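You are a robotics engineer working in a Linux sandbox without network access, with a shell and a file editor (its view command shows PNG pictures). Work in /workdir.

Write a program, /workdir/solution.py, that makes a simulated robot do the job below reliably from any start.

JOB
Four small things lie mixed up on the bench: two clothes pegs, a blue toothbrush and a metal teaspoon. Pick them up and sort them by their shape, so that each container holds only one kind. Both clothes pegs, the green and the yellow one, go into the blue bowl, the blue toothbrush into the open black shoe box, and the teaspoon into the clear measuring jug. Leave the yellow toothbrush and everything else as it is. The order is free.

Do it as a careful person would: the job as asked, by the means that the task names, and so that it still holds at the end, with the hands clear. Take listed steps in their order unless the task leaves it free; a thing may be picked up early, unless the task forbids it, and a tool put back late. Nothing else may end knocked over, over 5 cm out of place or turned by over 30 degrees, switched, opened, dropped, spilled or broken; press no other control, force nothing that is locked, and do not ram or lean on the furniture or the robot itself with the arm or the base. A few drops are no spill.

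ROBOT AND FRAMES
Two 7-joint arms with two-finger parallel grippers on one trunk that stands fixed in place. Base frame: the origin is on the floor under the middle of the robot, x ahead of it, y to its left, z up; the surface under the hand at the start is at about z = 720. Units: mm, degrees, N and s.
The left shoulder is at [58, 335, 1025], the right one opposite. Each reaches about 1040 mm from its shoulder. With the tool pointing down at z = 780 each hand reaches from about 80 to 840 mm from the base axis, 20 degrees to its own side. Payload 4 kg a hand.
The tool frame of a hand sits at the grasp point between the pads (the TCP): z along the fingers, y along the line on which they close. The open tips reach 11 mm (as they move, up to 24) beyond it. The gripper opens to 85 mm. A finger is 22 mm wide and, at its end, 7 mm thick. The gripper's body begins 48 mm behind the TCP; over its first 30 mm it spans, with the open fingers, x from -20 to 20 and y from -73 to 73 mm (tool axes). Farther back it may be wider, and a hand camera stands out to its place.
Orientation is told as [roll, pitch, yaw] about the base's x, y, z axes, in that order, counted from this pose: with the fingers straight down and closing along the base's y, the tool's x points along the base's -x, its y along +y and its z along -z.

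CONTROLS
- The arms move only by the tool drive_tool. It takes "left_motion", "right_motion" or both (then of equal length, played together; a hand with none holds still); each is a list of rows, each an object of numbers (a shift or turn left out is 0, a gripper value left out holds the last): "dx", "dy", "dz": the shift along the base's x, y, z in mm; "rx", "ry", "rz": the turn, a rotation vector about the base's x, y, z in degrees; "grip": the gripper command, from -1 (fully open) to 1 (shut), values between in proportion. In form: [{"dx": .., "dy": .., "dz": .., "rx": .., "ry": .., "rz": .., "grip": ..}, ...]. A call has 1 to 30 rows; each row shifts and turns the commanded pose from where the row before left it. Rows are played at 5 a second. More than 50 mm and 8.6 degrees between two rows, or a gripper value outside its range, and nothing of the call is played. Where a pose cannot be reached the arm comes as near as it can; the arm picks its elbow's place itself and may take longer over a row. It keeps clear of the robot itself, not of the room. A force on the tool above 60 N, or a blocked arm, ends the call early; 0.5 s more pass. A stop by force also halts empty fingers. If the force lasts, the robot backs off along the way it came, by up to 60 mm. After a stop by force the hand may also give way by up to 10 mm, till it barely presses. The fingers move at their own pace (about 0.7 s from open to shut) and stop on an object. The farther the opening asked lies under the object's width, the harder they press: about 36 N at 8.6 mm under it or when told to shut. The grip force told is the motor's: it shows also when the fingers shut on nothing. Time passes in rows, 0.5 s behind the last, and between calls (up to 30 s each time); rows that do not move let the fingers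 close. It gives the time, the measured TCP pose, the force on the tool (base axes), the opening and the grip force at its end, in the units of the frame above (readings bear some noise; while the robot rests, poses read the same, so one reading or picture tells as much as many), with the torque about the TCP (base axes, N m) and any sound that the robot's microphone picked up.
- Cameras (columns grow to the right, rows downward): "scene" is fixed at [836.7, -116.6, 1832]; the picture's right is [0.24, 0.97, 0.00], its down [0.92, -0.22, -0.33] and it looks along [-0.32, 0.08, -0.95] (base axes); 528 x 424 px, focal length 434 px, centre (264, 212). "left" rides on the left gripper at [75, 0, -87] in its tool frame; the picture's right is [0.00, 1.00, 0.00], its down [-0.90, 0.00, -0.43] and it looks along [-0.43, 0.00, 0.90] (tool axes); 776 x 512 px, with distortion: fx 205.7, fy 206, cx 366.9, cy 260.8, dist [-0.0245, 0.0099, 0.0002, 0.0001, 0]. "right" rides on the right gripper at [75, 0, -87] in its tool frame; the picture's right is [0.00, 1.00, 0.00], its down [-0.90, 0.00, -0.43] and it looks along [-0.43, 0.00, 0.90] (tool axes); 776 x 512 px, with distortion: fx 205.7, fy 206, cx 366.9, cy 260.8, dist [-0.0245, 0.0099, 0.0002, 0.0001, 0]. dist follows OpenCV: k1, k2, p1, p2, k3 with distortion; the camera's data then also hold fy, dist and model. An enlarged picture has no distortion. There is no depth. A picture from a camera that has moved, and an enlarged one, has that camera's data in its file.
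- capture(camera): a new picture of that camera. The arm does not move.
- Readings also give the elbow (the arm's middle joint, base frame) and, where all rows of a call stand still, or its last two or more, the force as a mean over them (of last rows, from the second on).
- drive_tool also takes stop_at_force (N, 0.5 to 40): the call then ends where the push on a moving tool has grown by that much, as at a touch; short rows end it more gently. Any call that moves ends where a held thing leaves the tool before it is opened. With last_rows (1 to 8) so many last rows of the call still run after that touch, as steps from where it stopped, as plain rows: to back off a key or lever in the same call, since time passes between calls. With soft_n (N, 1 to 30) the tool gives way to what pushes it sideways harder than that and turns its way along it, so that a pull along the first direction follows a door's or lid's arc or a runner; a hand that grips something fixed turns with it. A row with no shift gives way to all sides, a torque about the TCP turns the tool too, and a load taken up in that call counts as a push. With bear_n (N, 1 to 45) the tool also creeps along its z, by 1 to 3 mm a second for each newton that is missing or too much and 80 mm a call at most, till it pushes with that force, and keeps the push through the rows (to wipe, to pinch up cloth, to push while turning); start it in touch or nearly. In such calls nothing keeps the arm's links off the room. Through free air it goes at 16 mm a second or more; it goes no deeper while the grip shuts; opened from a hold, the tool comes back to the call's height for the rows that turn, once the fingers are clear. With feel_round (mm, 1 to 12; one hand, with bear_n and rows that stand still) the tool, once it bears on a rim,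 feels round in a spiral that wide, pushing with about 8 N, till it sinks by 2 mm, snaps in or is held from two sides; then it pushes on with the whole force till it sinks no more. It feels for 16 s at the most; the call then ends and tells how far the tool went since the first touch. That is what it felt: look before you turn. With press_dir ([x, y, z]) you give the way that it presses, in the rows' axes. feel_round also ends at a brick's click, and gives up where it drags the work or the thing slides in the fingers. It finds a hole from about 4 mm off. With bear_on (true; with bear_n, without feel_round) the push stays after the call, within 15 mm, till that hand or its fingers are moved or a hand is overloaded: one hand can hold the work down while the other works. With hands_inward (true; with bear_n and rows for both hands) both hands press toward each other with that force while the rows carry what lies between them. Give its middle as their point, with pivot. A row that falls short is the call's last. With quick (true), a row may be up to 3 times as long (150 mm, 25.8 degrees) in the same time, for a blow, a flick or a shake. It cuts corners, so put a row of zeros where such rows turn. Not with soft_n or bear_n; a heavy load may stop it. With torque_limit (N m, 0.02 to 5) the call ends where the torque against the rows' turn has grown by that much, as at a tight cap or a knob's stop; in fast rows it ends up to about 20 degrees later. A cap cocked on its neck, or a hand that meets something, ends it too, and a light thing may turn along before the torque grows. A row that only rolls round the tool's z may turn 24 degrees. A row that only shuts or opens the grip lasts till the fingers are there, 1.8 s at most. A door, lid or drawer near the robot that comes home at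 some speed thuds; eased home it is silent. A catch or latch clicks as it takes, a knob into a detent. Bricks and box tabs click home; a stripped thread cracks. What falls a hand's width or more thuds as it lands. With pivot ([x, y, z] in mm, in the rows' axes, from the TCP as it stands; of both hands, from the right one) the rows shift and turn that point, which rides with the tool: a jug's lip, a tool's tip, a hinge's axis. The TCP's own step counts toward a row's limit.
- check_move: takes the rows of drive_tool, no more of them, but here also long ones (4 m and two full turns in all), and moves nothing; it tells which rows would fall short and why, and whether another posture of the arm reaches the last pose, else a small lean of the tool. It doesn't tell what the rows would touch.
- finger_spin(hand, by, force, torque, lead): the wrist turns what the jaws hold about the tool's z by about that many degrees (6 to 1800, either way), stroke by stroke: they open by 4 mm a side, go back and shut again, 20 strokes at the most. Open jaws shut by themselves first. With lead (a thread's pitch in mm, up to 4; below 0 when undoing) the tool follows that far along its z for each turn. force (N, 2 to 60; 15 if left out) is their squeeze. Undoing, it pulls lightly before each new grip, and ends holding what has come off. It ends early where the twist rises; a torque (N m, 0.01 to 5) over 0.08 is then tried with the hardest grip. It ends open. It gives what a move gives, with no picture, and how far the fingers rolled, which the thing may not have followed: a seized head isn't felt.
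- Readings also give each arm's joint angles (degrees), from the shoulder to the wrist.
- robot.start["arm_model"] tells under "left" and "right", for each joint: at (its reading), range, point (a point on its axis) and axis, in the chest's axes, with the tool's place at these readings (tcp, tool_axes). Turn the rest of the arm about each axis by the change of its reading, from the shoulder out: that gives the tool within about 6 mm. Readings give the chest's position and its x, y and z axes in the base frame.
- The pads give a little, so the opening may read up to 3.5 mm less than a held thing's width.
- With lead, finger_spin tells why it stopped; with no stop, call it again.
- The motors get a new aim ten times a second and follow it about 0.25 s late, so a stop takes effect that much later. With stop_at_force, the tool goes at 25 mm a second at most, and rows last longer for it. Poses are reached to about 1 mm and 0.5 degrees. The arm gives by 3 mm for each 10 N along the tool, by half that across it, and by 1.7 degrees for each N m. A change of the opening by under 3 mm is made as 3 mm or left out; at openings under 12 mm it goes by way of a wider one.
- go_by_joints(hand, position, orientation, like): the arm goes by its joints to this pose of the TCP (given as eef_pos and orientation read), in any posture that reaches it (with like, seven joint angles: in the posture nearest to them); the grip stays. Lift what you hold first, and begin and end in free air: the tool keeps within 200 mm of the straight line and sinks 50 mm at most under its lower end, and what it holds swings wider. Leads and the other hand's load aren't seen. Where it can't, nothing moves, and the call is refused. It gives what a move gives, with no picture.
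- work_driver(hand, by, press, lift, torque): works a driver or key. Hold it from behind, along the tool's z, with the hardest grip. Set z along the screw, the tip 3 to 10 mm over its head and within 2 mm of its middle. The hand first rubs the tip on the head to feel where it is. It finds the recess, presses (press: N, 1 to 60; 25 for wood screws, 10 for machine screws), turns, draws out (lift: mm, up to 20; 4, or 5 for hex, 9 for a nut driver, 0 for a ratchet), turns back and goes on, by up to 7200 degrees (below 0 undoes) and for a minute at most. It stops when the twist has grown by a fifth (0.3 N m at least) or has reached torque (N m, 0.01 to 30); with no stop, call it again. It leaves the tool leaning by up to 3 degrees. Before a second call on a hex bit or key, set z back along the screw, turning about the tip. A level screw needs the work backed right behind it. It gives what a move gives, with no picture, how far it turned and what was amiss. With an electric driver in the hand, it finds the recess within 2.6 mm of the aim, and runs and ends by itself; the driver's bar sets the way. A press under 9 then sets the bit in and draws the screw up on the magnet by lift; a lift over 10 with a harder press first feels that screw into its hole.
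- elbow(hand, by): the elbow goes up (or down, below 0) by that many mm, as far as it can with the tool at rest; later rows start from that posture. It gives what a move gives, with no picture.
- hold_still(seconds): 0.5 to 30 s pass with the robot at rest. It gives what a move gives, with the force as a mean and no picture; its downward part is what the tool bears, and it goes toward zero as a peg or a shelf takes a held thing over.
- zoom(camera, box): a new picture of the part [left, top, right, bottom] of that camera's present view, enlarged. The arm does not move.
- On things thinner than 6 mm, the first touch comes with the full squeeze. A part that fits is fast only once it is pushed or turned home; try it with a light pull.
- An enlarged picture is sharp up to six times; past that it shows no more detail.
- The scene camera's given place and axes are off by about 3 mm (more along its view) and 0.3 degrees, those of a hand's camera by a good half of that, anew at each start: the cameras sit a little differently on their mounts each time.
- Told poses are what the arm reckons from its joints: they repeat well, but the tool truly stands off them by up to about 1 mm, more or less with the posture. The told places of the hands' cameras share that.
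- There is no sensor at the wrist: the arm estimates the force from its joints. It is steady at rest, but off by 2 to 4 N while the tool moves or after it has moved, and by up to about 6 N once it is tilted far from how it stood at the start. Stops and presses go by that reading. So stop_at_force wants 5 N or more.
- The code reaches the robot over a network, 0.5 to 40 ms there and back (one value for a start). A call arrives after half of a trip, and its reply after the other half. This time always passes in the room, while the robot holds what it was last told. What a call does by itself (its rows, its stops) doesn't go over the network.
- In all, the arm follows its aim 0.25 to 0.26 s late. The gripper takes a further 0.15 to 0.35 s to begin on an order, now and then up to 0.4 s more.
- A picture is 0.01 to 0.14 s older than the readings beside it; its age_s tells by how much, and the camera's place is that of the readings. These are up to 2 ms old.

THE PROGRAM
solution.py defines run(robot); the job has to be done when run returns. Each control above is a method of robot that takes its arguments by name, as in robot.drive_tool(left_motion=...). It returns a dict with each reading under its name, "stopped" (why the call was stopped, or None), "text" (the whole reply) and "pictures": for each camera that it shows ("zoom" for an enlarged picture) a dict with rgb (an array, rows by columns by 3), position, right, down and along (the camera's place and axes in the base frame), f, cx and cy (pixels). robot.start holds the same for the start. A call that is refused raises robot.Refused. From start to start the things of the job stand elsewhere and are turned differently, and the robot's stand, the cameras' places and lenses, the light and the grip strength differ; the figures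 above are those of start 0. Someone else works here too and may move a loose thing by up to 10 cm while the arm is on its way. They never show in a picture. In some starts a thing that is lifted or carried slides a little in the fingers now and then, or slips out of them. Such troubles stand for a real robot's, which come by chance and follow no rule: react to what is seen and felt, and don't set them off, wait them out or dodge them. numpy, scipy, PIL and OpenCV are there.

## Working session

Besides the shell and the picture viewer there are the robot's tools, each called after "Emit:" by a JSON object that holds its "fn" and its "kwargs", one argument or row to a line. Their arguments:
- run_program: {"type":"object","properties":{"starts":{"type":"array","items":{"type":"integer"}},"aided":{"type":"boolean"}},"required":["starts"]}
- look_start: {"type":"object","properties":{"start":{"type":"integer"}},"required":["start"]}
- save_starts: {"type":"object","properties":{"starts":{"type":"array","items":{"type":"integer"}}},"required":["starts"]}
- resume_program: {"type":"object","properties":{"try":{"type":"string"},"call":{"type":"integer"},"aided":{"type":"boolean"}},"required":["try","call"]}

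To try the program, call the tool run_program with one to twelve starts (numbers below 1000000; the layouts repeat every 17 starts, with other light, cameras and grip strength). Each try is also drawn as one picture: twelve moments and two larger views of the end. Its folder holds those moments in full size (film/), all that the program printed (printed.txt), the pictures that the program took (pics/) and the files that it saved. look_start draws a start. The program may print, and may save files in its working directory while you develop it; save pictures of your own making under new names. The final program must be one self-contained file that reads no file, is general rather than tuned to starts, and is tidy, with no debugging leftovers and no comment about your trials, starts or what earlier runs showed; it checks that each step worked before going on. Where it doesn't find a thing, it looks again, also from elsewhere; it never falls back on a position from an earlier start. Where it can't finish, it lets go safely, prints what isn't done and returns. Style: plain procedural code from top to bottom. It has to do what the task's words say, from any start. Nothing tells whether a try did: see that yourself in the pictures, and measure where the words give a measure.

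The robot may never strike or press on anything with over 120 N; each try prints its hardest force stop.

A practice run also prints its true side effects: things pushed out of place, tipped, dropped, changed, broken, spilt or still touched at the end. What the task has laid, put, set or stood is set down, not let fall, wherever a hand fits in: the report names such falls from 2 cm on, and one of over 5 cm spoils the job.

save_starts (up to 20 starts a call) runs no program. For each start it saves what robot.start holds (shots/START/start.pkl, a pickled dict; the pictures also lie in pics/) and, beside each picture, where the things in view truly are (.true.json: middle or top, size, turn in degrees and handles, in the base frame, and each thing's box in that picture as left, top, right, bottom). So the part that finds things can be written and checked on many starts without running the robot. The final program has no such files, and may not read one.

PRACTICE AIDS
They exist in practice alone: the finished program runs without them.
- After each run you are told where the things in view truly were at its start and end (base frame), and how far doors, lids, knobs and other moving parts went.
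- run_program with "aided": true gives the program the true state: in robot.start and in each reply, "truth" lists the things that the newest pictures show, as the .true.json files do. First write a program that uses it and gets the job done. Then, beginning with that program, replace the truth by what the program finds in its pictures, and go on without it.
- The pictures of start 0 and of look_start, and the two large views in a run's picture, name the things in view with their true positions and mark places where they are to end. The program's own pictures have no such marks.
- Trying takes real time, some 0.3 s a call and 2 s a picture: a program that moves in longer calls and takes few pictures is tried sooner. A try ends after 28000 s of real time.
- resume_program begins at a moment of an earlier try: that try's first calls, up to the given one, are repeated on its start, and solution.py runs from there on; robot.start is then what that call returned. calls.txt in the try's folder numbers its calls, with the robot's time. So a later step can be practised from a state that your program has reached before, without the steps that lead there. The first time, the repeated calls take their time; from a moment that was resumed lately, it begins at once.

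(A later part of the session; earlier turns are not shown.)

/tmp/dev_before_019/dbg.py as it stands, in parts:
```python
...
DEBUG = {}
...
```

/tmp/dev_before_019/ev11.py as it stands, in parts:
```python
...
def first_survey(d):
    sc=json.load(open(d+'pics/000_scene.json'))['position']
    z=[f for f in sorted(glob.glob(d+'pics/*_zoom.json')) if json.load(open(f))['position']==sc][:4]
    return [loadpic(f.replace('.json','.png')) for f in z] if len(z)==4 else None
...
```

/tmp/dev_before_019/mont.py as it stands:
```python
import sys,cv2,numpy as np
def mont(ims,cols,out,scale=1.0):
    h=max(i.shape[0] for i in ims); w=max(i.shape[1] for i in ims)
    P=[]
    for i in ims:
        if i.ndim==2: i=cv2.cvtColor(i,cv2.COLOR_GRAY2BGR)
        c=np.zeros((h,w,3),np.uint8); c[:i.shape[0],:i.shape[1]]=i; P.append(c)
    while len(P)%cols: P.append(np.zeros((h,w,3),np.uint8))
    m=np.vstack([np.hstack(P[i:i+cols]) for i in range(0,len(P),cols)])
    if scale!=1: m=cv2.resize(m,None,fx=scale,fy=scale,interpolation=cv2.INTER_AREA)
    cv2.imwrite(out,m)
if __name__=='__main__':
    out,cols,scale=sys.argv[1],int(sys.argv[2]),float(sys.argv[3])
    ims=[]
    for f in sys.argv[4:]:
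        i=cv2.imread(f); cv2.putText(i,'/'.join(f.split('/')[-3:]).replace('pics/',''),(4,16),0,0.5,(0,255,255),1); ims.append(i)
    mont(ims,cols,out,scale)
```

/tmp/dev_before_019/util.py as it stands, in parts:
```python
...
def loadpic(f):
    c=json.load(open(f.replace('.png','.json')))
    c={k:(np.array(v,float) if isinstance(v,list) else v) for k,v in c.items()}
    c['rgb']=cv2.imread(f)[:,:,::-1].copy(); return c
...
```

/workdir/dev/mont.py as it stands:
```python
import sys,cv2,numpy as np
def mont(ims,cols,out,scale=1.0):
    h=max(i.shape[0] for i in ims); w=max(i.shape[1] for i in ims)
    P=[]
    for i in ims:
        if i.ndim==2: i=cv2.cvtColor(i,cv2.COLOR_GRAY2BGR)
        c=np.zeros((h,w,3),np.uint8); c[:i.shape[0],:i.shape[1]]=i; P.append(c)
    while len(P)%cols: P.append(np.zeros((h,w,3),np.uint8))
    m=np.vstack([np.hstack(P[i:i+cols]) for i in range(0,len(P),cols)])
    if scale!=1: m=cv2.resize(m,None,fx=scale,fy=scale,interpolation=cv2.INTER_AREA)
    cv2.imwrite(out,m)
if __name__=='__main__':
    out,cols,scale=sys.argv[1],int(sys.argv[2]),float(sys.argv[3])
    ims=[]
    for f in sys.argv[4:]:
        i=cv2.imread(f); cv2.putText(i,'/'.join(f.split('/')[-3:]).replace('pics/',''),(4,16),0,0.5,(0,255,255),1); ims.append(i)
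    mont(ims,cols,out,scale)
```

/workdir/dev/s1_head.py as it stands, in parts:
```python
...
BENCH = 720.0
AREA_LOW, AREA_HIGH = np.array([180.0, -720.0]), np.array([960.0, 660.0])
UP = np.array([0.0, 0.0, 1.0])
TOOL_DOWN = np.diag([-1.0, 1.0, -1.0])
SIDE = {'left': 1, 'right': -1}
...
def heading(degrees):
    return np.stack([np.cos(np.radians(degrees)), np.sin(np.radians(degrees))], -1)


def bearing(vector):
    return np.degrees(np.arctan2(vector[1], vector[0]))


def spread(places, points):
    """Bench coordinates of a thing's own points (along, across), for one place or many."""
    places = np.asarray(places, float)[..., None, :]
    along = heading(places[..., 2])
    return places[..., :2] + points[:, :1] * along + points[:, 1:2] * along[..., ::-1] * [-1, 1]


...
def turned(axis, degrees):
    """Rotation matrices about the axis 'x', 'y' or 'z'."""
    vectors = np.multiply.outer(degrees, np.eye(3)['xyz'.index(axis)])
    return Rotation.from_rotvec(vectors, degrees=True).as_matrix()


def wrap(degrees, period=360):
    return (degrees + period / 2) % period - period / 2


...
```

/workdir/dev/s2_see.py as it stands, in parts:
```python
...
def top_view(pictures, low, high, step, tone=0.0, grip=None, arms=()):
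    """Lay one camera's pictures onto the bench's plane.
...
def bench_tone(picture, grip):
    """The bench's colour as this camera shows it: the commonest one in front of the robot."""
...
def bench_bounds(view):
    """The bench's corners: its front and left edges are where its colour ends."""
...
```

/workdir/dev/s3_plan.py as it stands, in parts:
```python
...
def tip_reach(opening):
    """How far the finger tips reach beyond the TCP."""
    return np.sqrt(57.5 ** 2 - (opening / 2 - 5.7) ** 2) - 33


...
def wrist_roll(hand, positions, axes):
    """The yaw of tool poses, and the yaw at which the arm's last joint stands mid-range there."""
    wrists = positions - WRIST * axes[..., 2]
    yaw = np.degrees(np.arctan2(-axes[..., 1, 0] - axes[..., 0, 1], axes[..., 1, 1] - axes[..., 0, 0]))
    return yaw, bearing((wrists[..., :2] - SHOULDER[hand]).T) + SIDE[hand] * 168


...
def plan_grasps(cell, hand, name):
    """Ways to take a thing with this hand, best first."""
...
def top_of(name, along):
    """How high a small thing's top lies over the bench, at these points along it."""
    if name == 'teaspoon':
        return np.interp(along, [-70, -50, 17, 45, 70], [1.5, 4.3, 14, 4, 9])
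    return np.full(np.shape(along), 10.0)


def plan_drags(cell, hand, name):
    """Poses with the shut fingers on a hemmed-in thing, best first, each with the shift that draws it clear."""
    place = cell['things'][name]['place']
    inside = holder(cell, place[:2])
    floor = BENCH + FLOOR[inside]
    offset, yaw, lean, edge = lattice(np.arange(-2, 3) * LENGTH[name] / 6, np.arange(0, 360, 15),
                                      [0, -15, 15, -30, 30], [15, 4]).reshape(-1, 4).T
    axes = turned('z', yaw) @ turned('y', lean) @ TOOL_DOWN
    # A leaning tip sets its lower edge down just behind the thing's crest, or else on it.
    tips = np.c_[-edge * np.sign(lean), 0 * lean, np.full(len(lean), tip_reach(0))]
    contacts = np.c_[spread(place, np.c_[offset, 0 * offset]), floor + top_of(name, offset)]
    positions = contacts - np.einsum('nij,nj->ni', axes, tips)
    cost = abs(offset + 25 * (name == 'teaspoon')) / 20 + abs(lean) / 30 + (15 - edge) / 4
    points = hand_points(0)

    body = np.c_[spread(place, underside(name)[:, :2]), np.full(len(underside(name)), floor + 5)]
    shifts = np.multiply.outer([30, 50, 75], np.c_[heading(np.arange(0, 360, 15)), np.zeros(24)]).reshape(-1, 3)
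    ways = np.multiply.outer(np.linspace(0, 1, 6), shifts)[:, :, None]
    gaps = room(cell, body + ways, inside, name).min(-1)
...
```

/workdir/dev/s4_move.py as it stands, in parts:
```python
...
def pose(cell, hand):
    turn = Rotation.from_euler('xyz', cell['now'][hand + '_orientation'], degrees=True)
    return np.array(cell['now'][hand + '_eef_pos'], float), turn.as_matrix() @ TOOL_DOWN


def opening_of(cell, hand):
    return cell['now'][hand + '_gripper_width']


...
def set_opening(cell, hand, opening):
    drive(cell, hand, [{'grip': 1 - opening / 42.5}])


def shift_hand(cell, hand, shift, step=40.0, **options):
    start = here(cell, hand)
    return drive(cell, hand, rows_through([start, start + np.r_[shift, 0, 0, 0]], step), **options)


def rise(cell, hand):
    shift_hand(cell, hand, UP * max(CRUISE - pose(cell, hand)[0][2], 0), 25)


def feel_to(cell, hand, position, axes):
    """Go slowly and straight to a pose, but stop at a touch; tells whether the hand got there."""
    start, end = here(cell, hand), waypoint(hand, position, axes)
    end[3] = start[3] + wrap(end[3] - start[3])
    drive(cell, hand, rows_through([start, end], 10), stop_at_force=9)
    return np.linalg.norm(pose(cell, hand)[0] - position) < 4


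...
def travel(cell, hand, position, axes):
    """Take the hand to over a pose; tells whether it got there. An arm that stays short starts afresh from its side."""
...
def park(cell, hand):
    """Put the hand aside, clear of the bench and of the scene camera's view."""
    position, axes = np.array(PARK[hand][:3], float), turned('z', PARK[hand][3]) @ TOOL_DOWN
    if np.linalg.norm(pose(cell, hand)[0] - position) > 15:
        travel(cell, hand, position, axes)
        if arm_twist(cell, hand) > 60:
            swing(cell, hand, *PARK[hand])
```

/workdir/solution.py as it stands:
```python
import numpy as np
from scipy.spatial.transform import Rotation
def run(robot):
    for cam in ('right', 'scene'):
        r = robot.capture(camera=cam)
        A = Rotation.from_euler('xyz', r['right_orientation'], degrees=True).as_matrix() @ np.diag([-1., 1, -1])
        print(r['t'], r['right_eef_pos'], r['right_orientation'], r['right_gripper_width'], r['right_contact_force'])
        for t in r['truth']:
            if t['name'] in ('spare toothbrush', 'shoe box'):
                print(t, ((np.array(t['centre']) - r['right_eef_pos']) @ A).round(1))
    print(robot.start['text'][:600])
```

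Emit:
{"fn": "resume_program", "kwargs": {
  "try": "028_start2032",
  "call": 90,
  "aided": true
}}

```text
start 2032: the program crashed; ended at 178 s after 1 calls; force stops 0; side effects: shoe box is still touched; spare brush is still touched; picture: runs/031_start2032/film.png
truly, at the start (base frame, mm): clothes peg middle [458.0, 209.0, 725.0], turned 22.0 degrees; rinsing bowl middle [678.0, 370.0, 762.0], turned -178.0 degrees; clothes peg middle [396.0, 162.0, 725.0], turned -105.0 degrees; spare toothbrush middle [432.0, -103.0, 728.0], turned -87.0 degrees; shoe box middle [720.0, -40.0, 778.0], turned 0.0 degrees; teaspoon middle [464.0, 41.0, 727.0], turned -166.0 degrees; measuring jug middle [464.0, -486.0, 792.0], turned 117.0 degrees; peg arm middle [388.0, 157.0, 725.0], turned to -0.0 degrees (shut 0.0, open 13.0); peg arm middle [467.0, 205.0, 725.0], turned to -0.0 degrees (shut 0.0, open 13.0)
truly, at the end (base frame, mm): clothes peg middle [679.0, 370.0, 729.0], turned 45.0 degrees; rinsing bowl middle [678.0, 370.0, 762.0], turned -178.0 degrees; clothes peg middle [661.0, 378.0, 735.0], turned 78.0 degrees; spare toothbrush middle [718.0, -42.0, 735.0], turned 180.0 degrees; shoe box middle [720.0, -40.0, 778.0], turned 0.0 degrees; teaspoon middle [464.0, 41.0, 727.0], turned -166.0 degrees; measuring jug middle [464.0, -486.0, 792.0], turned 117.0 degrees; dusty trainer middle [1004.0, 78.0, 775.0], turned 25.0 degrees; wire drying stand middle [738.0, -385.0, 784.0], turned -90.0 degrees; dusty insole middle [1007.0, 177.0, 727.0], turned 22.0 degrees; insole middle [998.0, 190.0, 722.0], turned 26.0 degrees; wet trainer middle [859.0, 343.0, 775.0], turned -76.0 degrees; peg arm middle [689.0, 370.0, 729.0], turned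 to -0.0 degrees (shut 0.0, open 13.0); peg arm middle [669.0, 383.0, 736.0], turned to -0.0 degrees (shut 0.0, open 13.0)
truly, parts that move: peg arm turns from 0 (shut) to 13 (open) degrees: -0 at the start, -0 to -0 on the way, -0 at the end; peg arm turns from 0 (shut) to 13 (open) degrees: -0 at the start, -0 to -0 on the way, -0 at the end; peg arm turns from 0 (shut) to 13 (open) degrees: -0 at the start, -0 to -0 on the way, -0 at the end; peg arm turns from 0 (shut) to 13 (open) degrees: -0 at the start, -0 to -0 on the way, -0 at the end; peg arm turns from 0 (shut) to 13 (open) degrees: -0 at the start, -0 to -0 on the way, -0 at the end
Traceback (most recent call last):
  File "solution.py", line 6, in run
    A = Rotation.from_euler('xyz', r['right_orientation'], degrees=True).as_matrix() @ np.diag([-1., 1, -1])
                                   ~^^^^^^^^^^^^^^^^^^^^^
KeyError: 'right_orientation'
```

Emit:
{"fn": "resume_program", "kwargs": {
  "try": "028_start2032",
  "call": 106,
  "aided": true
}}

```text
start 2032: the program crashed; ended at 194 s after 1 calls; force stops 0; side effects: shoe box was pushed out of place; spare brush is still touched; picture: runs/032_start2032/film.png
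truly, at the start (base frame, mm): clothes peg middle [458.0, 209.0, 725.0], turned 22.0 degrees; rinsing bowl middle [678.0, 370.0, 762.0], turned -178.0 degrees; clothes peg middle [396.0, 162.0, 725.0], turned -105.0 degrees; spare toothbrush middle [432.0, -103.0, 728.0], turned -87.0 degrees; shoe box middle [720.0, -40.0, 778.0], turned 0.0 degrees; teaspoon middle [464.0, 41.0, 727.0], turned -166.0 degrees; measuring jug middle [464.0, -486.0, 792.0], turned 117.0 degrees; peg arm middle [388.0, 157.0, 725.0], turned to -0.0 degrees (shut 0.0, open 13.0); peg arm middle [467.0, 205.0, 725.0], turned to -0.0 degrees (shut 0.0, open 13.0)
truly, at the end (base frame, mm): clothes peg middle [679.0, 370.0, 729.0], turned 45.0 degrees; rinsing bowl middle [678.0, 370.0, 762.0], turned -178.0 degrees; clothes peg middle [661.0, 378.0, 735.0], turned 78.0 degrees; spare toothbrush middle [449.0, -97.0, 757.0], turned -91.0 degrees; shoe box middle [537.0, -82.0, 778.0], turned 14.0 degrees; teaspoon middle [464.0, 41.0, 727.0], turned -166.0 degrees; measuring jug middle [464.0, -486.0, 792.0], turned 117.0 degrees; wire drying stand middle [738.0, -385.0, 784.0], turned -90.0 degrees
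truly, parts that move: peg arm turns from 0 (shut) to 13 (open) degrees: -0 at the start, -0 to -0 on the way, -0 at the end; peg arm turns from 0 (shut) to 13 (open) degrees: -0 at the start, -0 to -0 on the way, -0 at the end; peg arm turns from 0 (shut) to 13 (open) degrees: -0 at the start, -0 to -0 on the way, -0 at the end; peg arm turns from 0 (shut) to 13 (open) degrees: -0 at the start, -0 to -0 on the way, -0 at the end
Traceback (most recent call last):
  File "solution.py", line 6, in run
    A = Rotation.from_euler('xyz', r['right_orientation'], degrees=True).as_matrix() @ np.diag([-1., 1, -1])
                                   ~^^^^^^^^^^^^^^^^^^^^^
KeyError: 'right_orientation'
```

```bash
cd /workdir && cp dev/final_v3.py solution.py && python3 - <<'EOF'
import cv2,sys
sys.path.insert(0,'/workdir/dev')
from mont import mont
fs=['runs/028_start2032/pics/096_right.png','runs/028_start2032/pics/107_right.png','runs/028_start2032/pics/124_right.png','runs/027_start2015/pics/208_right.png']
mont([cv2.resize(cv2.imread(f)[60:460,270:470],None,fx=2.2,fy=2.2,interpolation=cv2.INTER_CUBIC) for f in fs],4,'/tmp/m.png')
EOF
```

```text
(no output)
```

View /tmp/m.png

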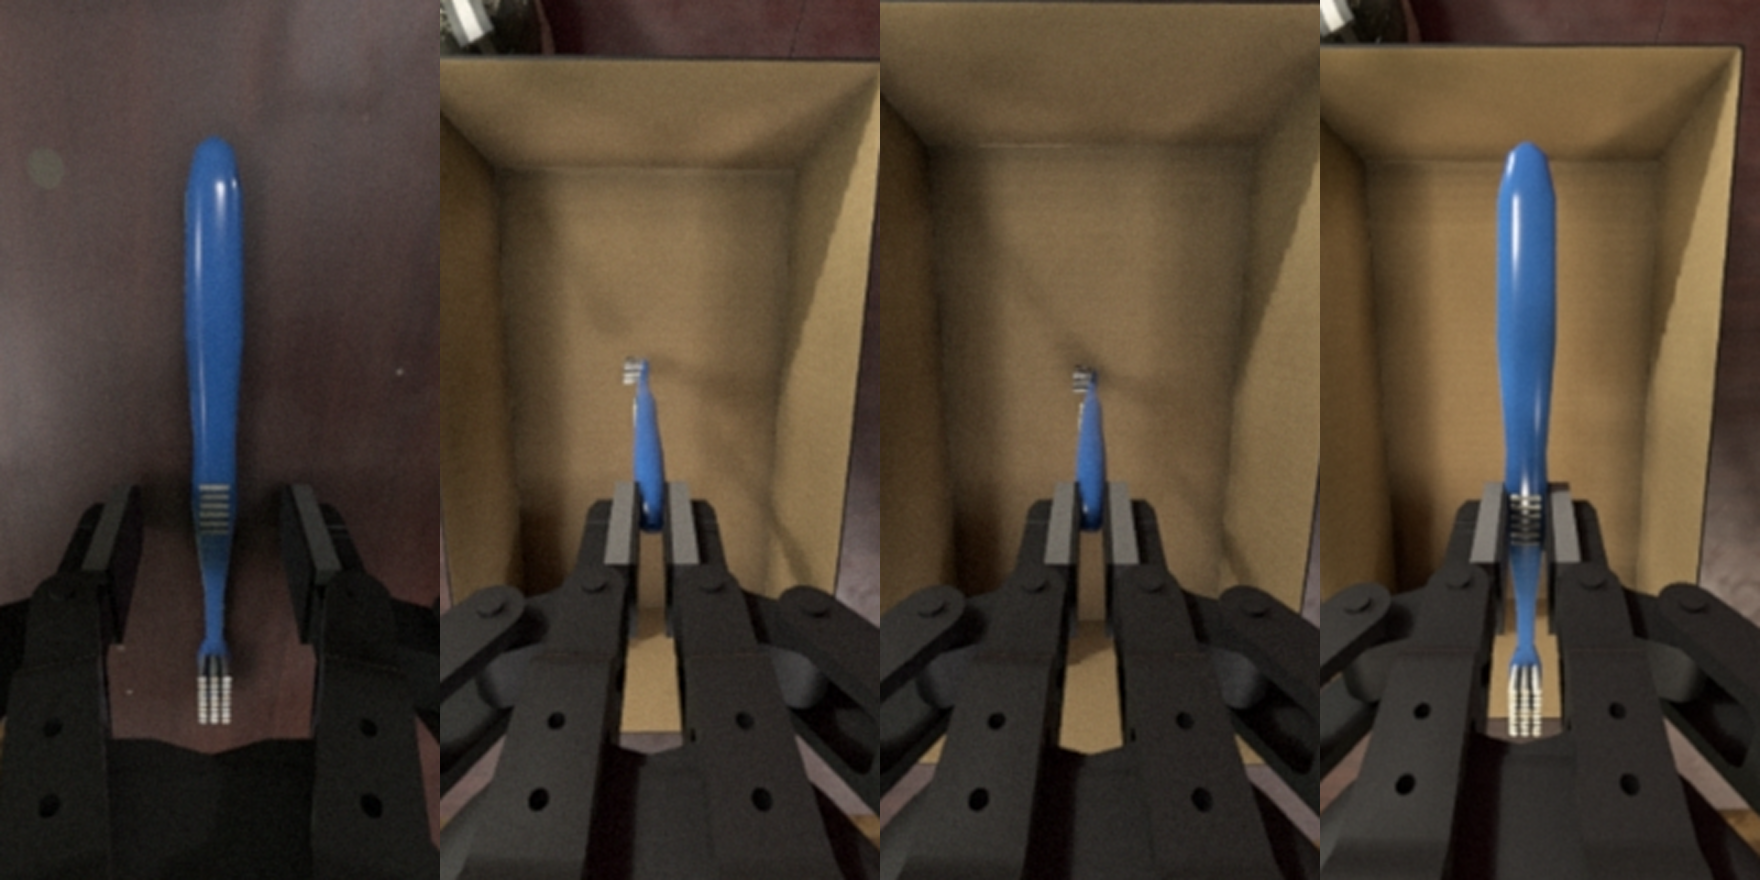

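```bash
cd /workdir/dev && cat > ev19.py <<'EOF'
NOTE={}
for f in ('s1_head.py','s2_see.py','s3_plan.py'): exec(open(f).read())
np.set_printoptions(suppress=True,legacy='1.25',precision=1,linewidth=200)
cell={'fixtures':{'box':np.array([576,-76,-2.]),'bowl':np.array([678,370,0.]),'jug':np.array([471,-499,0.]),'rack':np.array([738,-385,90.])},
 'things':{'teaspoon':{'place':np.array([466,42,190.])}},'bounds':(np.array([345.,-720]),np.array([960.,535])),
 'clutter':{'low':AREA_LOW,'step':10,'away':np.full((100,200),999.)}}
for h in SIDE:
    print(h,[(round(g['cost'],1),g['NOTE']) for g in plan_grasps(cell,h,'teaspoon')][:3])
    for d in plan_drags(cell,h,'teaspoon'): print('  ',round(d['cost'],1),d['NOTE'],d['shift'],d['position'],d['axes'][:,2]*100,d['axes'][:,1]*100)
EOF
python3 ev19.py; cd ../runs/028_start2032/pics; ls | grep zoom.png | sed -n '25,60p' | tr '\n' ' '; python3 /workdir/dev/mont.py /tmp/m.png 5 0.45 146_zoom.png 160_zoom.png 164_zoom.png 178_zoom.png 194_zoom.png 206_zoom.png 222_zoom.png 264_zoom.png 303_right.png 358_zoom.png
```

```text
left []
   5.2 (-46.666666666666664, 90.0, 30.0, 15) [-19.4  72.4   0. ] [512.   58.7 747.8] [ -0.  -50.  -86.6] [-100.    0.    0.]
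   5.2 (-46.666666666666664, 270.0, -30.0, 15) [-19.4  72.4   0. ] [512.   58.7 747.8] [ -0.  -50.  -86.6] [100.  -0.   0.]
   5.3 (-46.666666666666664, 90.0, 15.0, 13) [-19.4  72.4   0. ] [512.   52.5 749.2] [ -0.  -25.9 -96.6] [-100.    0.    0.]
   5.5 (-46.666666666666664, 75.0, 30.0, 14) [-19.4  72.4   0. ] [514.2  58.5 747.8] [-12.9 -48.3 -86.6] [-96.6  25.9   0. ]
   5.5 (-46.666666666666664, 255.0, -30.0, 14) [-19.4  72.4   0. ] [514.2  58.5 747.8] [-12.9 -48.3 -86.6] [ 96.6 -25.9   0. ]
   5.5 (-46.666666666666664, 75.0, 15.0, 13) [-19.4  72.4   0. ] [512.6  52.4 749.2] [ -6.7 -25.  -96.6] [-96.6  25.9   0. ]
   5.5 (-46.666666666666664, 105.0, 30.0, 14) [-19.4  72.4   0. ] [509.7  58.5 747.8] [ 12.9 -48.3 -86.6] [-96.6 -25.9   0. ]
   5.7 (-46.666666666666664, 60.0, 30.0, 13) [-19.4  72.4   0. ] [516.3  57.6 747.8] [-25.  -43.3 -86.6] [-86.6  50.    0. ]
right []
   5.5 (-46.666666666666664, 285.0, -30.0, 14) [-26.  15.   0.] [509.7  58.5 747.8] [ 12.9 -48.3 -86.6] [96.6 25.9  0. ]
   5.9 (-46.666666666666664, 300.0, -30.0, 13) [-25.   43.3   0. ] [507.6  57.6 747.8] [ 25.  -43.3 -86.6] [86.6 50.   0. ]
   6.1 (-46.666666666666664, 270.0, -15.0, 11) [-25.   43.3   0. ] [512.   52.5 749.2] [ -0.  -25.9 -96.6] [100.  -0.   0.]
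   6.1 (-46.666666666666664, 120.0, 30.0, 13) [-25.   43.3   0. ] [507.6  57.6 747.8] [ 25.  -43.3 -86.6] [-86.6 -50.    0. ]
   6.2 (-46.666666666666664, 105.0, 30.0, 14) [-26.  15.   0.] [509.7  58.5 747.8] [ 12.9 -48.3 -86.6] [-96.6 -25.9   0. ]
   6.2 (-46.666666666666664, 105.0, 15.0, 12) [-19.4  72.4   0. ] [511.3  52.4 749.2] [  6.7 -25.  -96.6] [-96.6 -25.9   0. ]
   6.2 (-46.666666666666664, 90.0, 15.0, 13) [-25.   43.3   0. ] [512.   52.5 749.2] [ -0.  -25.9 -96.6] [-100.    0.    0.]
   6.8 (-23.333333333333332, 270.0, -15.0, 9) [-19.4  72.4   0. ] [489.   48.5 752.6] [ -0.  -25.9 -96.6] [100.  -0.   0.]
219_zoom.png 222_zoom.png 235_zoom.png 248_zoom.png 251_zoom.png 264_zoom.png 276_zoom.png 279_zoom.png 290_zoom.png 293_zoom.png 304_zoom.png 315_zoom.png 318_zoom.png 329_zoom.png 332_zoom.png 343_zoom.png 346_zoom.png 358_zoom.png 367_zoom.png 368_zoom.png 369_zoom.png 370_zoom.png 
```

View /tmp/m.png

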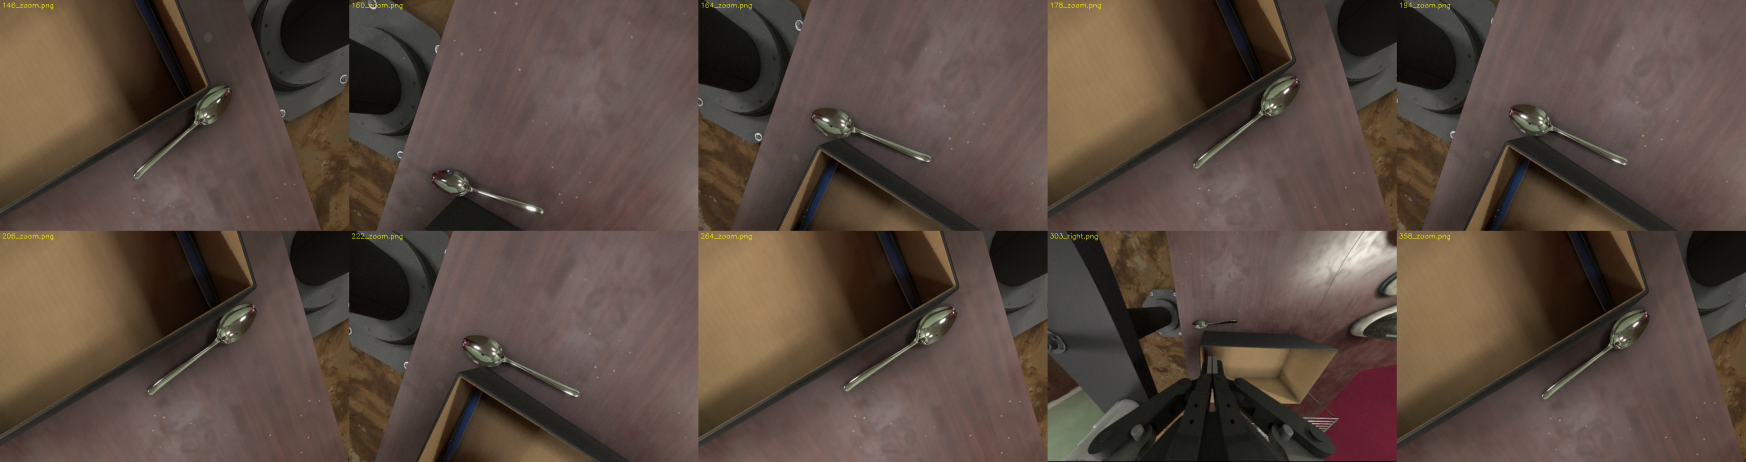

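```bash
cd /workdir/dev && cat > e5.py <<'EOF'


def true_place(robot, key):
    t = [t for t in robot.capture(camera='scene')['truth'] if t['name'] == key]
    return np.r_[t[0]['centre'][:2], t[0]['yaw']], t[0]

def run(robot):
    cell = {'robot': robot, 'now': robot.start, 'load': {}}
    DEBUG['cell'] = cell
    for hand in SIDE: park(cell, hand)
    hand = 'right'
    set_opening(cell, hand, 0)
    home = None
    V = [(-46.7, 30, 15, 0), (-46.7, 15, 15, 0), (-46.7, 30, 4, 0), (-23, 30, 15, 0), (-23, 30, 4, 0), (0, 30, 15, 0), (0, 30, 4, 0),
         (47, 30, 11, 0), (47, 15, 11, 0), (47, 30, 15, 0), (-46.7, 30, 15, -4), (-23, 30, 15, -4), (-23, 30, 15, 4), (-46.7, 30, 19, 0), (-23, 30, 20, 0), (0, 30, 22, 0)]
    for offset, lean, edge, err in V:
        place, t = true_place(robot, 'teaspoon')
        if home is None: home = place[:2].copy()
        contact = spread(place, np.array([[offset, 0.]]))[0]
        n = heading(place[2] + 90)
        if n @ (home + [-10, -40] - contact) < 0: n = -n
        best = None
        for yaw, l in ((bearing(n), lean), (bearing(n) + 180, -lean)):
            axes = turned('z', yaw) @ turned('y', l) @ TOOL_DOWN
            tip = np.array([-edge * np.sign(l), 0, tip_reach(0)])
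            pos = np.r_[contact + err * n, BENCH + top_of('teaspoon', offset)] - axes @ tip
            roll = abs(wrap(np.subtract(*wrist_roll(hand, pos, axes))))
            if best is None or roll < best[0]: best = roll, pos, axes
        _, pos, axes = best
        ok = travel(cell, hand, pos, axes) and feel_to(cell, hand, pos + 8 * UP, axes)
        shift_hand(cell, hand, -16 * UP, 2, stop_at_force=7)
        touch = pose(cell, hand)[0] - pos
        robot.capture(camera=hand)
        shift_hand(cell, hand, np.r_[40 * n, 0], 4, bear_n=12, press_dir=[0, 0, -1])
        end = pose(cell, hand)[0] - pos
        robot.capture(camera=hand)
        rise(cell, hand)
        travel(cell, hand, np.array([300, -200, 1000.]), turned('z', -65) @ TOOL_DOWN)
        after, t2 = true_place(robot, 'teaspoon')
        print((offset, lean, edge, err), ok, 'zaxis.n', round(axes[:2, 2] @ n, 2), 'touch', touch.round(1), 'end', end.round(1), 'moved', ((spread(after, np.array([[offset, 0.], [0, 0]])) - spread(place, np.array([[offset, 0.], [0, 0]]))) @ n).round(0), 'turn', wrap(after[2] - place[2]), t2['tilt'])
EOF
cat s1_head.py dbg.py s2_see.py s3_plan.py s4_move.py e5.py > ../solution.py
```

```text
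(no output)
```

Emit:
{"fn": "run_program", "kwargs": {
  "starts": [2030],
  "aided": true
}}

```text
start 2030: the program ran to its end; ended at 363 s after 163 calls; force stops 0; side effects: none; picture: runs/033_start2030/film.png
truly, at the start (base frame, mm): clothes peg middle [426.0, 235.0, 725.0], turned -119.0 degrees; rinsing bowl middle [562.0, 402.0, 762.0], turned -33.0 degrees; clothes peg middle [501.0, 157.0, 725.0], turned -73.0 degrees; spare toothbrush middle [407.0, -137.0, 728.0], turned 57.0 degrees; shoe box middle [720.0, -40.0, 778.0], turned 0.0 degrees; teaspoon middle [447.0, 81.0, 727.0], turned 8.0 degrees; measuring jug middle [464.0, -394.0, 792.0], turned 127.0 degrees
truly, at the end (base frame, mm): clothes peg middle [426.0, 235.0, 725.0], turned -119.0 degrees; rinsing bowl middle [562.0, 402.0, 762.0], turned -33.0 degrees; clothes peg middle [506.0, 157.0, 725.0], turned -83.0 degrees; spare toothbrush middle [407.0, -137.0, 728.0], turned 57.0 degrees; shoe box middle [752.0, -78.0, 778.0], turned -2.0 degrees; teaspoon middle [478.0, 119.0, 727.0], turned 86.0 degrees; measuring jug middle [464.0, -394.0, 792.0], turned 127.0 degrees
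truly, parts that move: peg arm turns from 0 (shut) to 13 (open) degrees: -0 at the start, -0 to -0 on the way, -0 at the end; peg arm turns from 0 (shut) to 13 (open) degrees: -0 at the start, -0 to -0 on the way, -0 at the end; peg arm turns from 0 (shut) to 13 (open) degrees: -0 at the start, -0 to -0 on the way, -0 at the end; peg arm turns from 0 (shut) to 13 (open) degrees: -0 at the start, -0 to -0 on the way, -0 at the end; peg arm turns from 0 (shut) to 13 (open) degrees: -0 at the start, -0 to -0 on the way, -0 at the end
(-46.7, 30, 15, 0) True zaxis.n -0.5 touch [-0.6  0.4 -7. ] end [  5.2 -34.4  -7.2] moved [36. 18.] turn 23.0 13
(-46.7, 15, 15, 0) True zaxis.n -0.26 touch [-0.1 -0.3 -6.1] end [ 18.3 -26.8  -6.2] moved [36. 19.] turn 22.0 13
(-46.7, 30, 4, 0) True zaxis.n -0.5 touch [ 0.4  1.1 -1.2] end [-25.2  22.6  -1.8] moved [-0. -0.] turn 0.0 13
(-23, 30, 15, 0) True zaxis.n -0.5 touch [ 0.8 -0.4 -8.1] end [-26.1  21.8 -10.7] moved [39. 28.] turn -30.0 13
(-23, 30, 4, 0) True zaxis.n -0.5 touch [ 0.2 -0.3  0. ] end [ 13.3 -31.2  -5. ] moved [ 1. -1.] turn 4.0 18
(0, 30, 15, 0) True zaxis.n -0.5 touch [-0.3 -0.6 -8.6] end [ 16.2 -30.9 -13.7] moved [39. 39.] turn 33.0 18
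(0, 30, 4, 0) True zaxis.n -0.5 touch [-0.6 -0.1  0.4] end [-30.6  18.5  -8.5] moved [4. 4.] turn 0.0 13
(47, 30, 11, 0) True zaxis.n -0.5 touch [-0.1 -0.8 -0.1] end [-31.2  19.8  -2.1] moved [31. 31.] turn 0.0 13
(47, 15, 11, 0) True zaxis.n -0.26 touch [-0.8  0.1 -4.5] end [ 29.8 -13.3  -4.5] moved [-68. -59.] turn 11.0 13
(47, 30, 15, 0) True zaxis.n -0.5 touch [ 0.5 -0.7 -2.9] end [ 38.1 -11.3  -2.9] moved [39. 38.] turn -1.0 13
(-46.7, 30, 15, -4) True zaxis.n -0.5 touch [-0.3  0.5 -7. ] end [34.4 -8.2 -7.3] moved [34. 17.] turn 21.0 13
(-23, 30, 15, -4) True zaxis.n -0.5 touch [ 0.3 -0.1 -7.5] end [-33.    0.6 -10.9] moved [36. 26.] turn -26.0 13
(-23, 30, 15, 4) True zaxis.n -0.5 touch [-0.   0.4 -2.4] end [ 33.1 -11.9 -10.8] moved [6. 6.] turn 1.0 18
(-46.7, 30, 19, 0) True zaxis.n -0.5 touch [-0.1 -1.  -8.2] end [ 33.  -11.7  -9.2] moved [34. 16.] turn 23.0 13
(-23, 30, 20, 0) True zaxis.n -0.5 touch [ 0.2 -0.9 -9. ] end [-33.8   1.1 -13.2] moved [36. 26.] turn -26.0 13
(0, 30, 22, 0) True zaxis.n -0.5 touch [-1.  -0.3 -7.9] end [ 31.3 -13.  -17.4] moved [35. 35.] turn 23.0 18
```

```bash
cd /workdir/dev && python3 - <<'EOF'
s=open('e5.py').read()
a=s.index("    V = ["); b=s.index("        place, t = true_place")
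s=s[:a]+"""    V = [(name, 0, lean, edge, 0) for name in ('toothbrush', 'green peg') for lean, edge in ((0, 0), (15, 4), (30, 4), (15, 11), (30, 11), (30, 15), (15, 15), (30, 8), (40, 11))]
    V += [('teaspoon', 47, 30, 11, 5), ('teaspoon', 47, 30, 11, -5), ('teaspoon', 47, 22, 11, 0), ('teaspoon', 47, 40, 11, 0), ('teaspoon', 0, 30, 11, 0), ('teaspoon', 0, 0, 0, 0)]
    last = None
    for name, offset, lean, edge, err in V:
        if name != last: home = None
        last = name
        key = {'toothbrush': 'spare toothbrush', 'green peg': 'clothes peg', 'teaspoon': 'teaspoon'}[name]
"""+s[b:]
s=s.replace("true_place(robot, 'teaspoon')","true_place(robot, key)").replace("top_of('teaspoon', offset)","top_of(name, offset)").replace("print((offset,","print((name, offset,")
s=s.replace("if t['name'] == key]","if t['name'] == key]\n    t.sort(key=lambda t: t['centre'][1])")
s=s.replace("home + [-10, -40] - contact","home + [-5, -5] - spread(place, np.zeros((1, 2)))[0]").replace("40 * n, 0","30 * n, 0")
s=s.replace("        robot.capture(camera=hand)\n","")
open('e6.py','w').write(s)
EOF
cat s1_head.py dbg.py s2_see.py s3_plan.py s4_move.py e6.py > ../solution.py
```

```text
(no output)
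```

Emit:
{"fn": "run_program", "kwargs": {
  "starts": [2022],
  "aided": true
}}

```text
start 2022: the program ran to its end; ended at 532 s after 196 calls; force stops 0; side effects: peg on the floor; picture: runs/034_start2022/film.png
truly, at the start (base frame, mm): clothes peg middle [431.0, 334.0, 725.0], turned 178.0 degrees; rinsing bowl middle [579.0, 186.0, 762.0], turned -99.0 degrees; clothes peg middle [323.0, 106.0, 725.0], turned 116.0 degrees; spare toothbrush middle [340.0, -85.0, 728.0], turned -89.0 degrees; shoe box middle [670.0, -40.0, 778.0], turned 0.0 degrees; teaspoon middle [407.0, -17.0, 727.0], turned 61.0 degrees; measuring jug middle [440.0, -374.0, 792.0], turned -13.0 degrees; peg arm middle [424.0, 341.0, 725.0], turned to -0.0 degrees (shut 0.0, open 13.0); peg arm middle [326.0, 115.0, 725.0], turned to -0.0 degrees (shut 0.0, open 13.0)
truly, at the end (base frame, mm): clothes peg middle [429.0, 209.0, 725.0], turned 180.0 degrees; rinsing bowl middle [579.0, 186.0, 762.0], turned -99.0 degrees; clothes peg middle [542.0, 363.0, 5.0], turned -66.0 degrees; spare toothbrush middle [344.0, -78.0, 728.0], turned -82.0 degrees; shoe box middle [707.0, -65.0, 778.0], turned -2.0 degrees; teaspoon middle [418.0, -19.0, 727.0], turned 59.0 degrees; measuring jug middle [440.0, -374.0, 792.0], turned -13.0 degrees
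truly, parts that move: peg arm turns from 0 (shut) to 13 (open) degrees: -0 at the start, -0 to -0 on the way, -0 at the end; peg arm turns from 0 (shut) to 13 (open) degrees: -0 at the start, -0 to -0 on the way, -0 at the end; peg arm turns from 0 (shut) to 13 (open) degrees: -0 at the start, -0 to -0 on the way, -0 at the end; peg arm turns from 0 (shut) to 13 (open) degrees: -0 at the start, -0 to -0 on the way, -0 at the end
15, 11, 0) True zaxis.n -0.26 touch [-0.9  0.4 -1.7] end [28.6  2.1 -1.1] moved [22. 22.] turn 0.0 1
('toothbrush', 0, 30, 11, 0) True zaxis.n -0.5 touch [-1.2  0.5 -1.9] end [27.2  2.4 -2. ] moved [29. 29.] turn 0.0 1
('toothbrush', 0, 30, 15, 0) True zaxis.n -0.5 touch [-0.4 -1.1 -4.1] end [-27.9  -0.1  -4.4] moved [29. 29.] turn 1.0 1
('toothbrush', 0, 15, 15, 0) True zaxis.n -0.26 touch [-0.5  0.2 -3.3] end [27.3  1.5 -3.5] moved [27. 27.] turn 0.0 1
('toothbrush', 0, 30, 8, 0) True zaxis.n -0.5 touch [ 1.   0.2 -0.3] end [-24.8   0.2  -8.9] moved [1. 1.] turn 0.0 1
('toothbrush', 0, 40, 11, 0) True zaxis.n -0.64 touch [-0.8  0.7 -1.9] end [-25.7  -0.6 -10.7] moved [4. 4.] turn 0.0 1
('green peg', 0, 0, 0, 0) True zaxis.n 0.0 touch [-0.3  0.3 -0.3] end [-25.  -10.1  -0.5] moved [-197. -197.] turn 62.0 0
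('green peg', 0, 15, 4, 0) True zaxis.n -0.26 touch [0.6 0.4 0.9] end [ -0.3 -27.7  -8.7] moved [-0. -0.] turn 1.0 0
('green peg', 0, 30, 4, 0) True zaxis.n -0.5 touch [-0.2  0.   1. ] end [ -1.4 -25.6  -7. ] moved [-3. -3.] turn 0.0 0
('green peg', 0, 15, 11, 0) True zaxis.n -0.26 touch [-1.   0.4 -0.6] end [ -1.4 -26.2  -0.9] moved [26. 26.] turn -1.0 0
('green peg', 0, 30, 11, 0) True zaxis.n -0.5 touch [-0.6  0.8 -0.7] end [ -1.1 -26.1  -0.9] moved [27. 27.] turn 1.0 0
('green peg', 0, 30, 15, 0) True zaxis.n -0.5 touch [ 0.7 -0.3 -3.5] end [ -0.7 -25.7  -3.4] moved [26. 26.] turn -1.0 0
('green peg', 0, 15, 15, 0) True zaxis.n -0.26 touch [ 0.9  0.8 -1.7] end [ -0.3 -24.3  -2.4] moved [24. 24.] turn 0.0 0
('green peg', 0, 30, 8, 0) True zaxis.n -0.5 touch [-0.6  0.7  0.9] end [ -1.2 -25.   -9.1] moved [-3. -3.] turn 0.0 0
('green peg', 0, 40, 11, 0) True zaxis.n -0.64 touch [ 0.5  0.5 -0.3] end [ -0.6 -25.6  -1. ] moved [28. 28.] turn 2.0 0
('teaspoon', 47, 30, 11, 5) True zaxis.n -0.5 touch [ 0.3  0.8 -1.1] end [-24.9  16.   -2.3] moved [28. 28.] turn 0.0 13
('teaspoon', 47, 30, 11, -5) False zaxis.n -0.5 touch [ 1.7  0.  47.9] end [ 27.1 -11.7  43.5] moved [0. 0.] turn 0.0 13
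('teaspoon', 47, 22, 11, 0) True zaxis.n -0.37 touch [ 2.1  0.4 -0.3] end [ 28.  -12.4  -0.4] moved [29. 30.] turn 2.0 0
('teaspoon', 47, 40, 11, 0) True zaxis.n -0.64 touch [-0.3  1.  -0.5] end [-23.2  14.4  -2.5] moved [20. 22.] turn -3.0 0
('teaspoon', 0, 30, 11, 0) True zaxis.n -0.5 touch [ 0.4  0.4 -0.4] end [ 22.9 -12.2 -12. ] moved [2. 2.] turn 1.0 18
('teaspoon', 0, 0, 0, 0) True zaxis.n 0.0 touch [-1.2  0.2 -0.2] end [ 24.6 -11.8  -1.1] moved [29. 29.] turn -2.0 18
```

```bash
cd /workdir/dev && head -4 ../runs/034_start2022/printed.txt; grep -n "travel" ../runs/034_start2022/log.txt | sed -n 19,24p | cut -c1-120; python3 - <<'EOF'
from ev11 import *
d='/workdir/runs/027_start2022/'
v=top_view(first_survey(d),AREA_LOW,AREA_HIGH,1.5,bench_tone(loadpic(d+'pics/000_scene.png'),None)); print('bench', bench_bounds(v))
EOF
cat > e7.py <<'EOF'


def true_place(robot, key):
    t = [t for t in robot.capture(camera='scene')['truth'] if t['name'] == key]
    return np.r_[t[0]['centre'][:2], t[0]['yaw']], t[0]

def run(robot):
    cell = {'robot': robot, 'now': robot.start, 'load': {}}
    DEBUG['cell'] = cell
    for hand in SIDE: park(cell, hand)
    hand = 'right'
    place, t = true_place(robot, 'spare toothbrush')
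    box, _ = true_place(robot, 'shoe box')
    best = None
    for flip in (0, 180):
        axes = turned('z', place[2]) @ turned('y', -45) @ turned('z', flip) @ TOOL_DOWN
        pos = np.r_[spread(place, np.array([[-76., 0]]))[0], BENCH + 9] - tip_reach(14) * axes[:, 2]
        roll = abs(wrap(np.subtract(*wrist_roll(hand, pos, axes))))
        if flip == 0: best = roll, pos, axes, flip
    _, pos, axes, flip = best
    set_opening(cell, hand, 36)
    travel(cell, hand, pos, axes); feel_to(cell, hand, pos + 5 * UP, axes)
    shift_hand(cell, hand, -15 * UP, 2, stop_at_force=7); shift_hand(cell, hand, 1.5 * UP)
    set_opening(cell, hand, 0)
    print('w', opening_of(cell, hand))
    shift_hand(cell, hand, 330 * UP)
    axes = turned('z', 0) @ turned('y', 45) @ turned('z', flip) @ TOOL_DOWN
    axes = turned('z', 180) @ axes
    pos = np.r_[box[:2] - [20, 0], 1070]
    print(travel(cell, hand, pos, axes), true_place(robot, 'spare toothbrush')[1])
    feel_to(cell, hand, pos - 250 * UP, axes)
    print(pose(cell, hand)[0], true_place(robot, 'spare toothbrush')[1])
    set_opening(cell, hand, 26)
    print(cell['now']['text'][:300])
    shift_hand(cell, hand, 150 * UP)
    print(cell['now']['text'][:300])
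    park(cell, hand)
    print(true_place(robot, 'spare toothbrush')[1])
EOF
cat s1_head.py dbg.py s2_see.py s3_plan.py s4_move.py e7.py > ../solution.py
```

```text
('toothbrush', 0, 0, 0, 0) True zaxis.n 0.0 touch [ 0.3  0.2 -1.5] end [-26.9   1.1  -1.7] moved [27. 27.] turn 0.0 1
('toothbrush', 0, 15, 4, 0) True zaxis.n -0.26 touch [-0.3  0.4 -0.9] end [27.3  1.  -8.7] moved [0. 0.] turn 0.0 1
('toothbrush', 0, 30, 4, 0) True zaxis.n -0.5 touch [ 0.7 -0.2 -0.9] end [25.6  0.9 -7. ] moved [-1. -1.] turn 0.0 1
('toothbrush', 0, 15, 11, 0) True zaxis.n -0.26 touch [-0.9  0.4 -1.7] end [28.6  2.1 -1.1] moved [22. 22.] turn 0.0 1
28:194 right travel [ 353. -79. 930. -178. 1. -40.] off [-0.2 0.4 0.3] J [62.8, 13.3, -6.6, 134.7, 72.7, 39.5, -128.7] w
30:212 right travel [ 300. -200. 1000. -65. 0. 0.] off [ 1. -1.3 0.3] J [-25.9, 59.4, -122.3, 115.6, 47.6, 101.0, 11.9] 
31:215 right travel [ 323. 106. 930. -154. 0. 0.] off [-0.5 0.7 -0.4] J [25.4, 51.6, -69.4, 81.5, 47.9, 80.0, -69.6] w 0
33:232 right travel [ 300. -200. 1000. -65. 0. 0.] off [-0.6 0.6 -0.3] J [-26.4, 58.0, -121.2, 115.7, 47.2, 99.5, 12.9] 
34:236 right travel [431. 332. 930. -92. 15. -1.] off [-0.2 0. 0.2] J [48.6, 72.6, -80.4, 22.6, 70.4, 88.3, 16.3] w 0.0
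36:254 right travel [ 300. -200. 1000. -65. 0. 0.] off [ 0.1 -0.7 0. ] J [-28.2, 56.0, -119.9, 115.9, 46.6, 97.3, 15.0] 
bench (array([ 301.5, -720. ]), array([960. , 538.5]))
```

Emit:
{"fn": "run_program", "kwargs": {
  "starts": [2012,2018],
  "aided": true
}}

```text
start 2012: the program ran to its end; ended at 55 s after 21 calls; force stops 0; side effects: none; picture: runs/035_start2012/film.png
truly, at the start (base frame, mm): clothes peg middle [430.0, 225.0, 725.0], turned 2.0 degrees; rinsing bowl middle [545.0, 470.0, 762.0], turned 178.0 degrees; clothes peg middle [655.0, 168.0, 725.0], turned -20.0 degrees; spare toothbrush middle [360.0, 19.0, 728.0], turned 78.0 degrees; shoe box middle [670.0, 10.0, 778.0], turned 0.0 degrees; teaspoon middle [422.0, -5.0, 727.0], turned -85.0 degrees; measuring jug middle [397.0, -186.0, 792.0], turned -4.0 degrees; peg arm middle [437.0, 219.0, 725.0], turned to -0.0 degrees (shut 0.0, open 13.0)
truly, at the end (base frame, mm): clothes peg middle [430.0, 225.0, 725.0], turned 2.0 degrees; rinsing bowl middle [545.0, 470.0, 762.0], turned 178.0 degrees; clothes peg middle [655.0, 168.0, 725.0], turned -20.0 degrees; spare toothbrush middle [360.0, 19.0, 728.0], turned 78.0 degrees; shoe box middle [670.0, 10.0, 778.0], turned 0.0 degrees; teaspoon middle [422.0, -5.0, 727.0], turned -85.0 degrees; measuring jug middle [396.0, -186.0, 792.0], turned -4.0 degrees
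truly, parts that move: peg arm turns from 0 (shut) to 13 (open) degrees: -0 at the start, -0 to -0 on the way, -0 at the end; peg arm turns from 0 (shut) to 13 (open) degrees: -0 at the start, -0 to -0 on the way, -0 at the end; peg arm turns from 0 (shut) to 13 (open) degrees: -0 at the start, -0 to -0 on the way, -0 at the end
w 0.0
True {'name': 'spare toothbrush', 'centre': [360.0, 19.0, 728.0], 'size': [179.0, 14.0, 16.0], 'yaw': 78.0, 'tilt': 1, 'foot_top_z': [718.0, 737.0]}
[651.   10.  820.4] {'name': 'spare toothbrush', 'centre': [360.0, 19.0, 728.0], 'size': [179.0, 14.0, 16.0], 'yaw': 78.0, 'tilt': 1, 'foot_top_z': [718.0, 737.0]}
t: 48.6
left_eef_pos: [299.9, 429.4, 1129.3]
left_orientation: [-0.3, -0.1, 64.8]
left_contact_force: [0.4, 0.1, -0.5]
left_mean force: [0.34, 0.11, -0.51]
left_wrist_torque: [-0.11, 0.07, 0.06]
left_gripper_width: 85.0
left_finger_force: 0.0
left_joint angles: [82.9, -38.0, 52.2, 99.4, 30.2, 103.8,
t: 49.9
left_eef_pos: [299.9, 429.4, 1129.3]
left_orientation: [-0.3, -0.1, 64.8]
left_contact_force: [0.5, 0.6, -0.2]
left_wrist_torque: [-0.19, 0.11, -0.04]
left_gripper_width: 85.0
left_finger_force: 0.1
left_joint angles: [82.9, -38.0, 52.2, 99.4, 30.2, 103.8, 85.8]
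left_elbow: [36.2, 584.0, 135
{'name': 'spare toothbrush', 'centre': [360.0, 19.0, 728.0], 'size': [179.0, 14.0, 16.0], 'yaw': 78.0, 'tilt': 1, 'foot_top_z': [718.0, 737.0]}

start 2018: the program ran to its end; ended at 57 s after 23 calls; force stops 0; side effects: none; picture: runs/035_start2018/film.png
truly, at the start (base frame, mm): clothes peg middle [591.0, 204.0, 725.0], turned -162.0 degrees; rinsing bowl middle [412.0, 371.0, 762.0], turned -85.0 degrees; clothes peg middle [589.0, 128.0, 725.0], turned 144.0 degrees; spare toothbrush middle [362.0, -32.0, 728.0], turned 71.0 degrees; shoe box middle [670.0, -40.0, 778.0], turned 0.0 degrees; teaspoon middle [453.0, -106.0, 727.0], turned 82.0 degrees; measuring jug middle [389.0, -509.0, 792.0], turned -122.0 degrees; wire drying stand middle [688.0, -385.0, 784.0], turned -90.0 degrees
truly, at the end (base frame, mm): clothes peg middle [591.0, 204.0, 725.0], turned -162.0 degrees; rinsing bowl middle [412.0, 371.0, 762.0], turned -85.0 degrees; clothes peg middle [589.0, 128.0, 725.0], turned 144.0 degrees; spare toothbrush middle [362.0, -32.0, 728.0], turned 71.0 degrees; shoe box middle [670.0, -40.0, 778.0], turned 0.0 degrees; teaspoon middle [453.0, -106.0, 727.0], turned 82.0 degrees; measuring jug middle [389.0, -509.0, 792.0], turned -122.0 degrees
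truly, parts that move: peg arm turns from 0 (shut) to 13 (open) degrees: -0 at the start, -0 to -0 on the way, -0 at the end; peg arm turns from 0 (shut) to 13 (open) degrees: -0 at the start, -0 to -0 on the way, -0 at the end; peg arm turns from 0 (shut) to 13 (open) degrees: -0 at the start, -0 to -0 on the way, -0 at the end
w 0.0
True {'name': 'spare toothbrush', 'centre': [362.0, -32.0, 728.0], 'size': [179.0, 14.0, 16.0], 'yaw': 71.0, 'tilt': 1, 'foot_top_z': [718.0, 737.0]}
[650.  -39.5 821. ] {'name': 'spare toothbrush', 'centre': [362.0, -32.0, 728.0], 'size': [179.0, 14.0, 16.0], 'yaw': 71.0, 'tilt': 1, 'foot_top_z': [718.0, 737.0]}
t: 39.1
left_eef_pos: [299.3, 430.0, 1129.4]
left_orientation: [-0.1, 0.0, 64.9]
left_contact_force: [1.1, -0.1, -0.7]
left_mean force: [1.06, -0.21, -0.56]
left_wrist_torque: [0.02, 0.15, -0.11]
left_gripper_width: 85.2
left_finger_force: 0.1
left_joint angles: [7.7, -9.3, 25.1, 98.8, 3.8, 89.6, 13
t: 40.6
left_eef_pos: [299.3, 430.0, 1129.3]
left_orientation: [-0.1, 0.0, 64.9]
left_contact_force: [0.7, 0.2, -0.6]
left_wrist_torque: [-0.01, 0.09, -0.07]
left_gripper_width: 85.2
left_finger_force: 0.0
left_joint angles: [7.7, -9.3, 25.1, 98.8, 3.8, 89.6, 132.2]
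left_elbow: [-3.9, 344.9, 1440.0]
{'name': 'spare toothbrush', 'centre': [362.0, -32.0, 728.0], 'size': [179.0, 14.0, 16.0], 'yaw': 71.0, 'tilt': 1, 'foot_top_z': [718.0, 737.0]}
```

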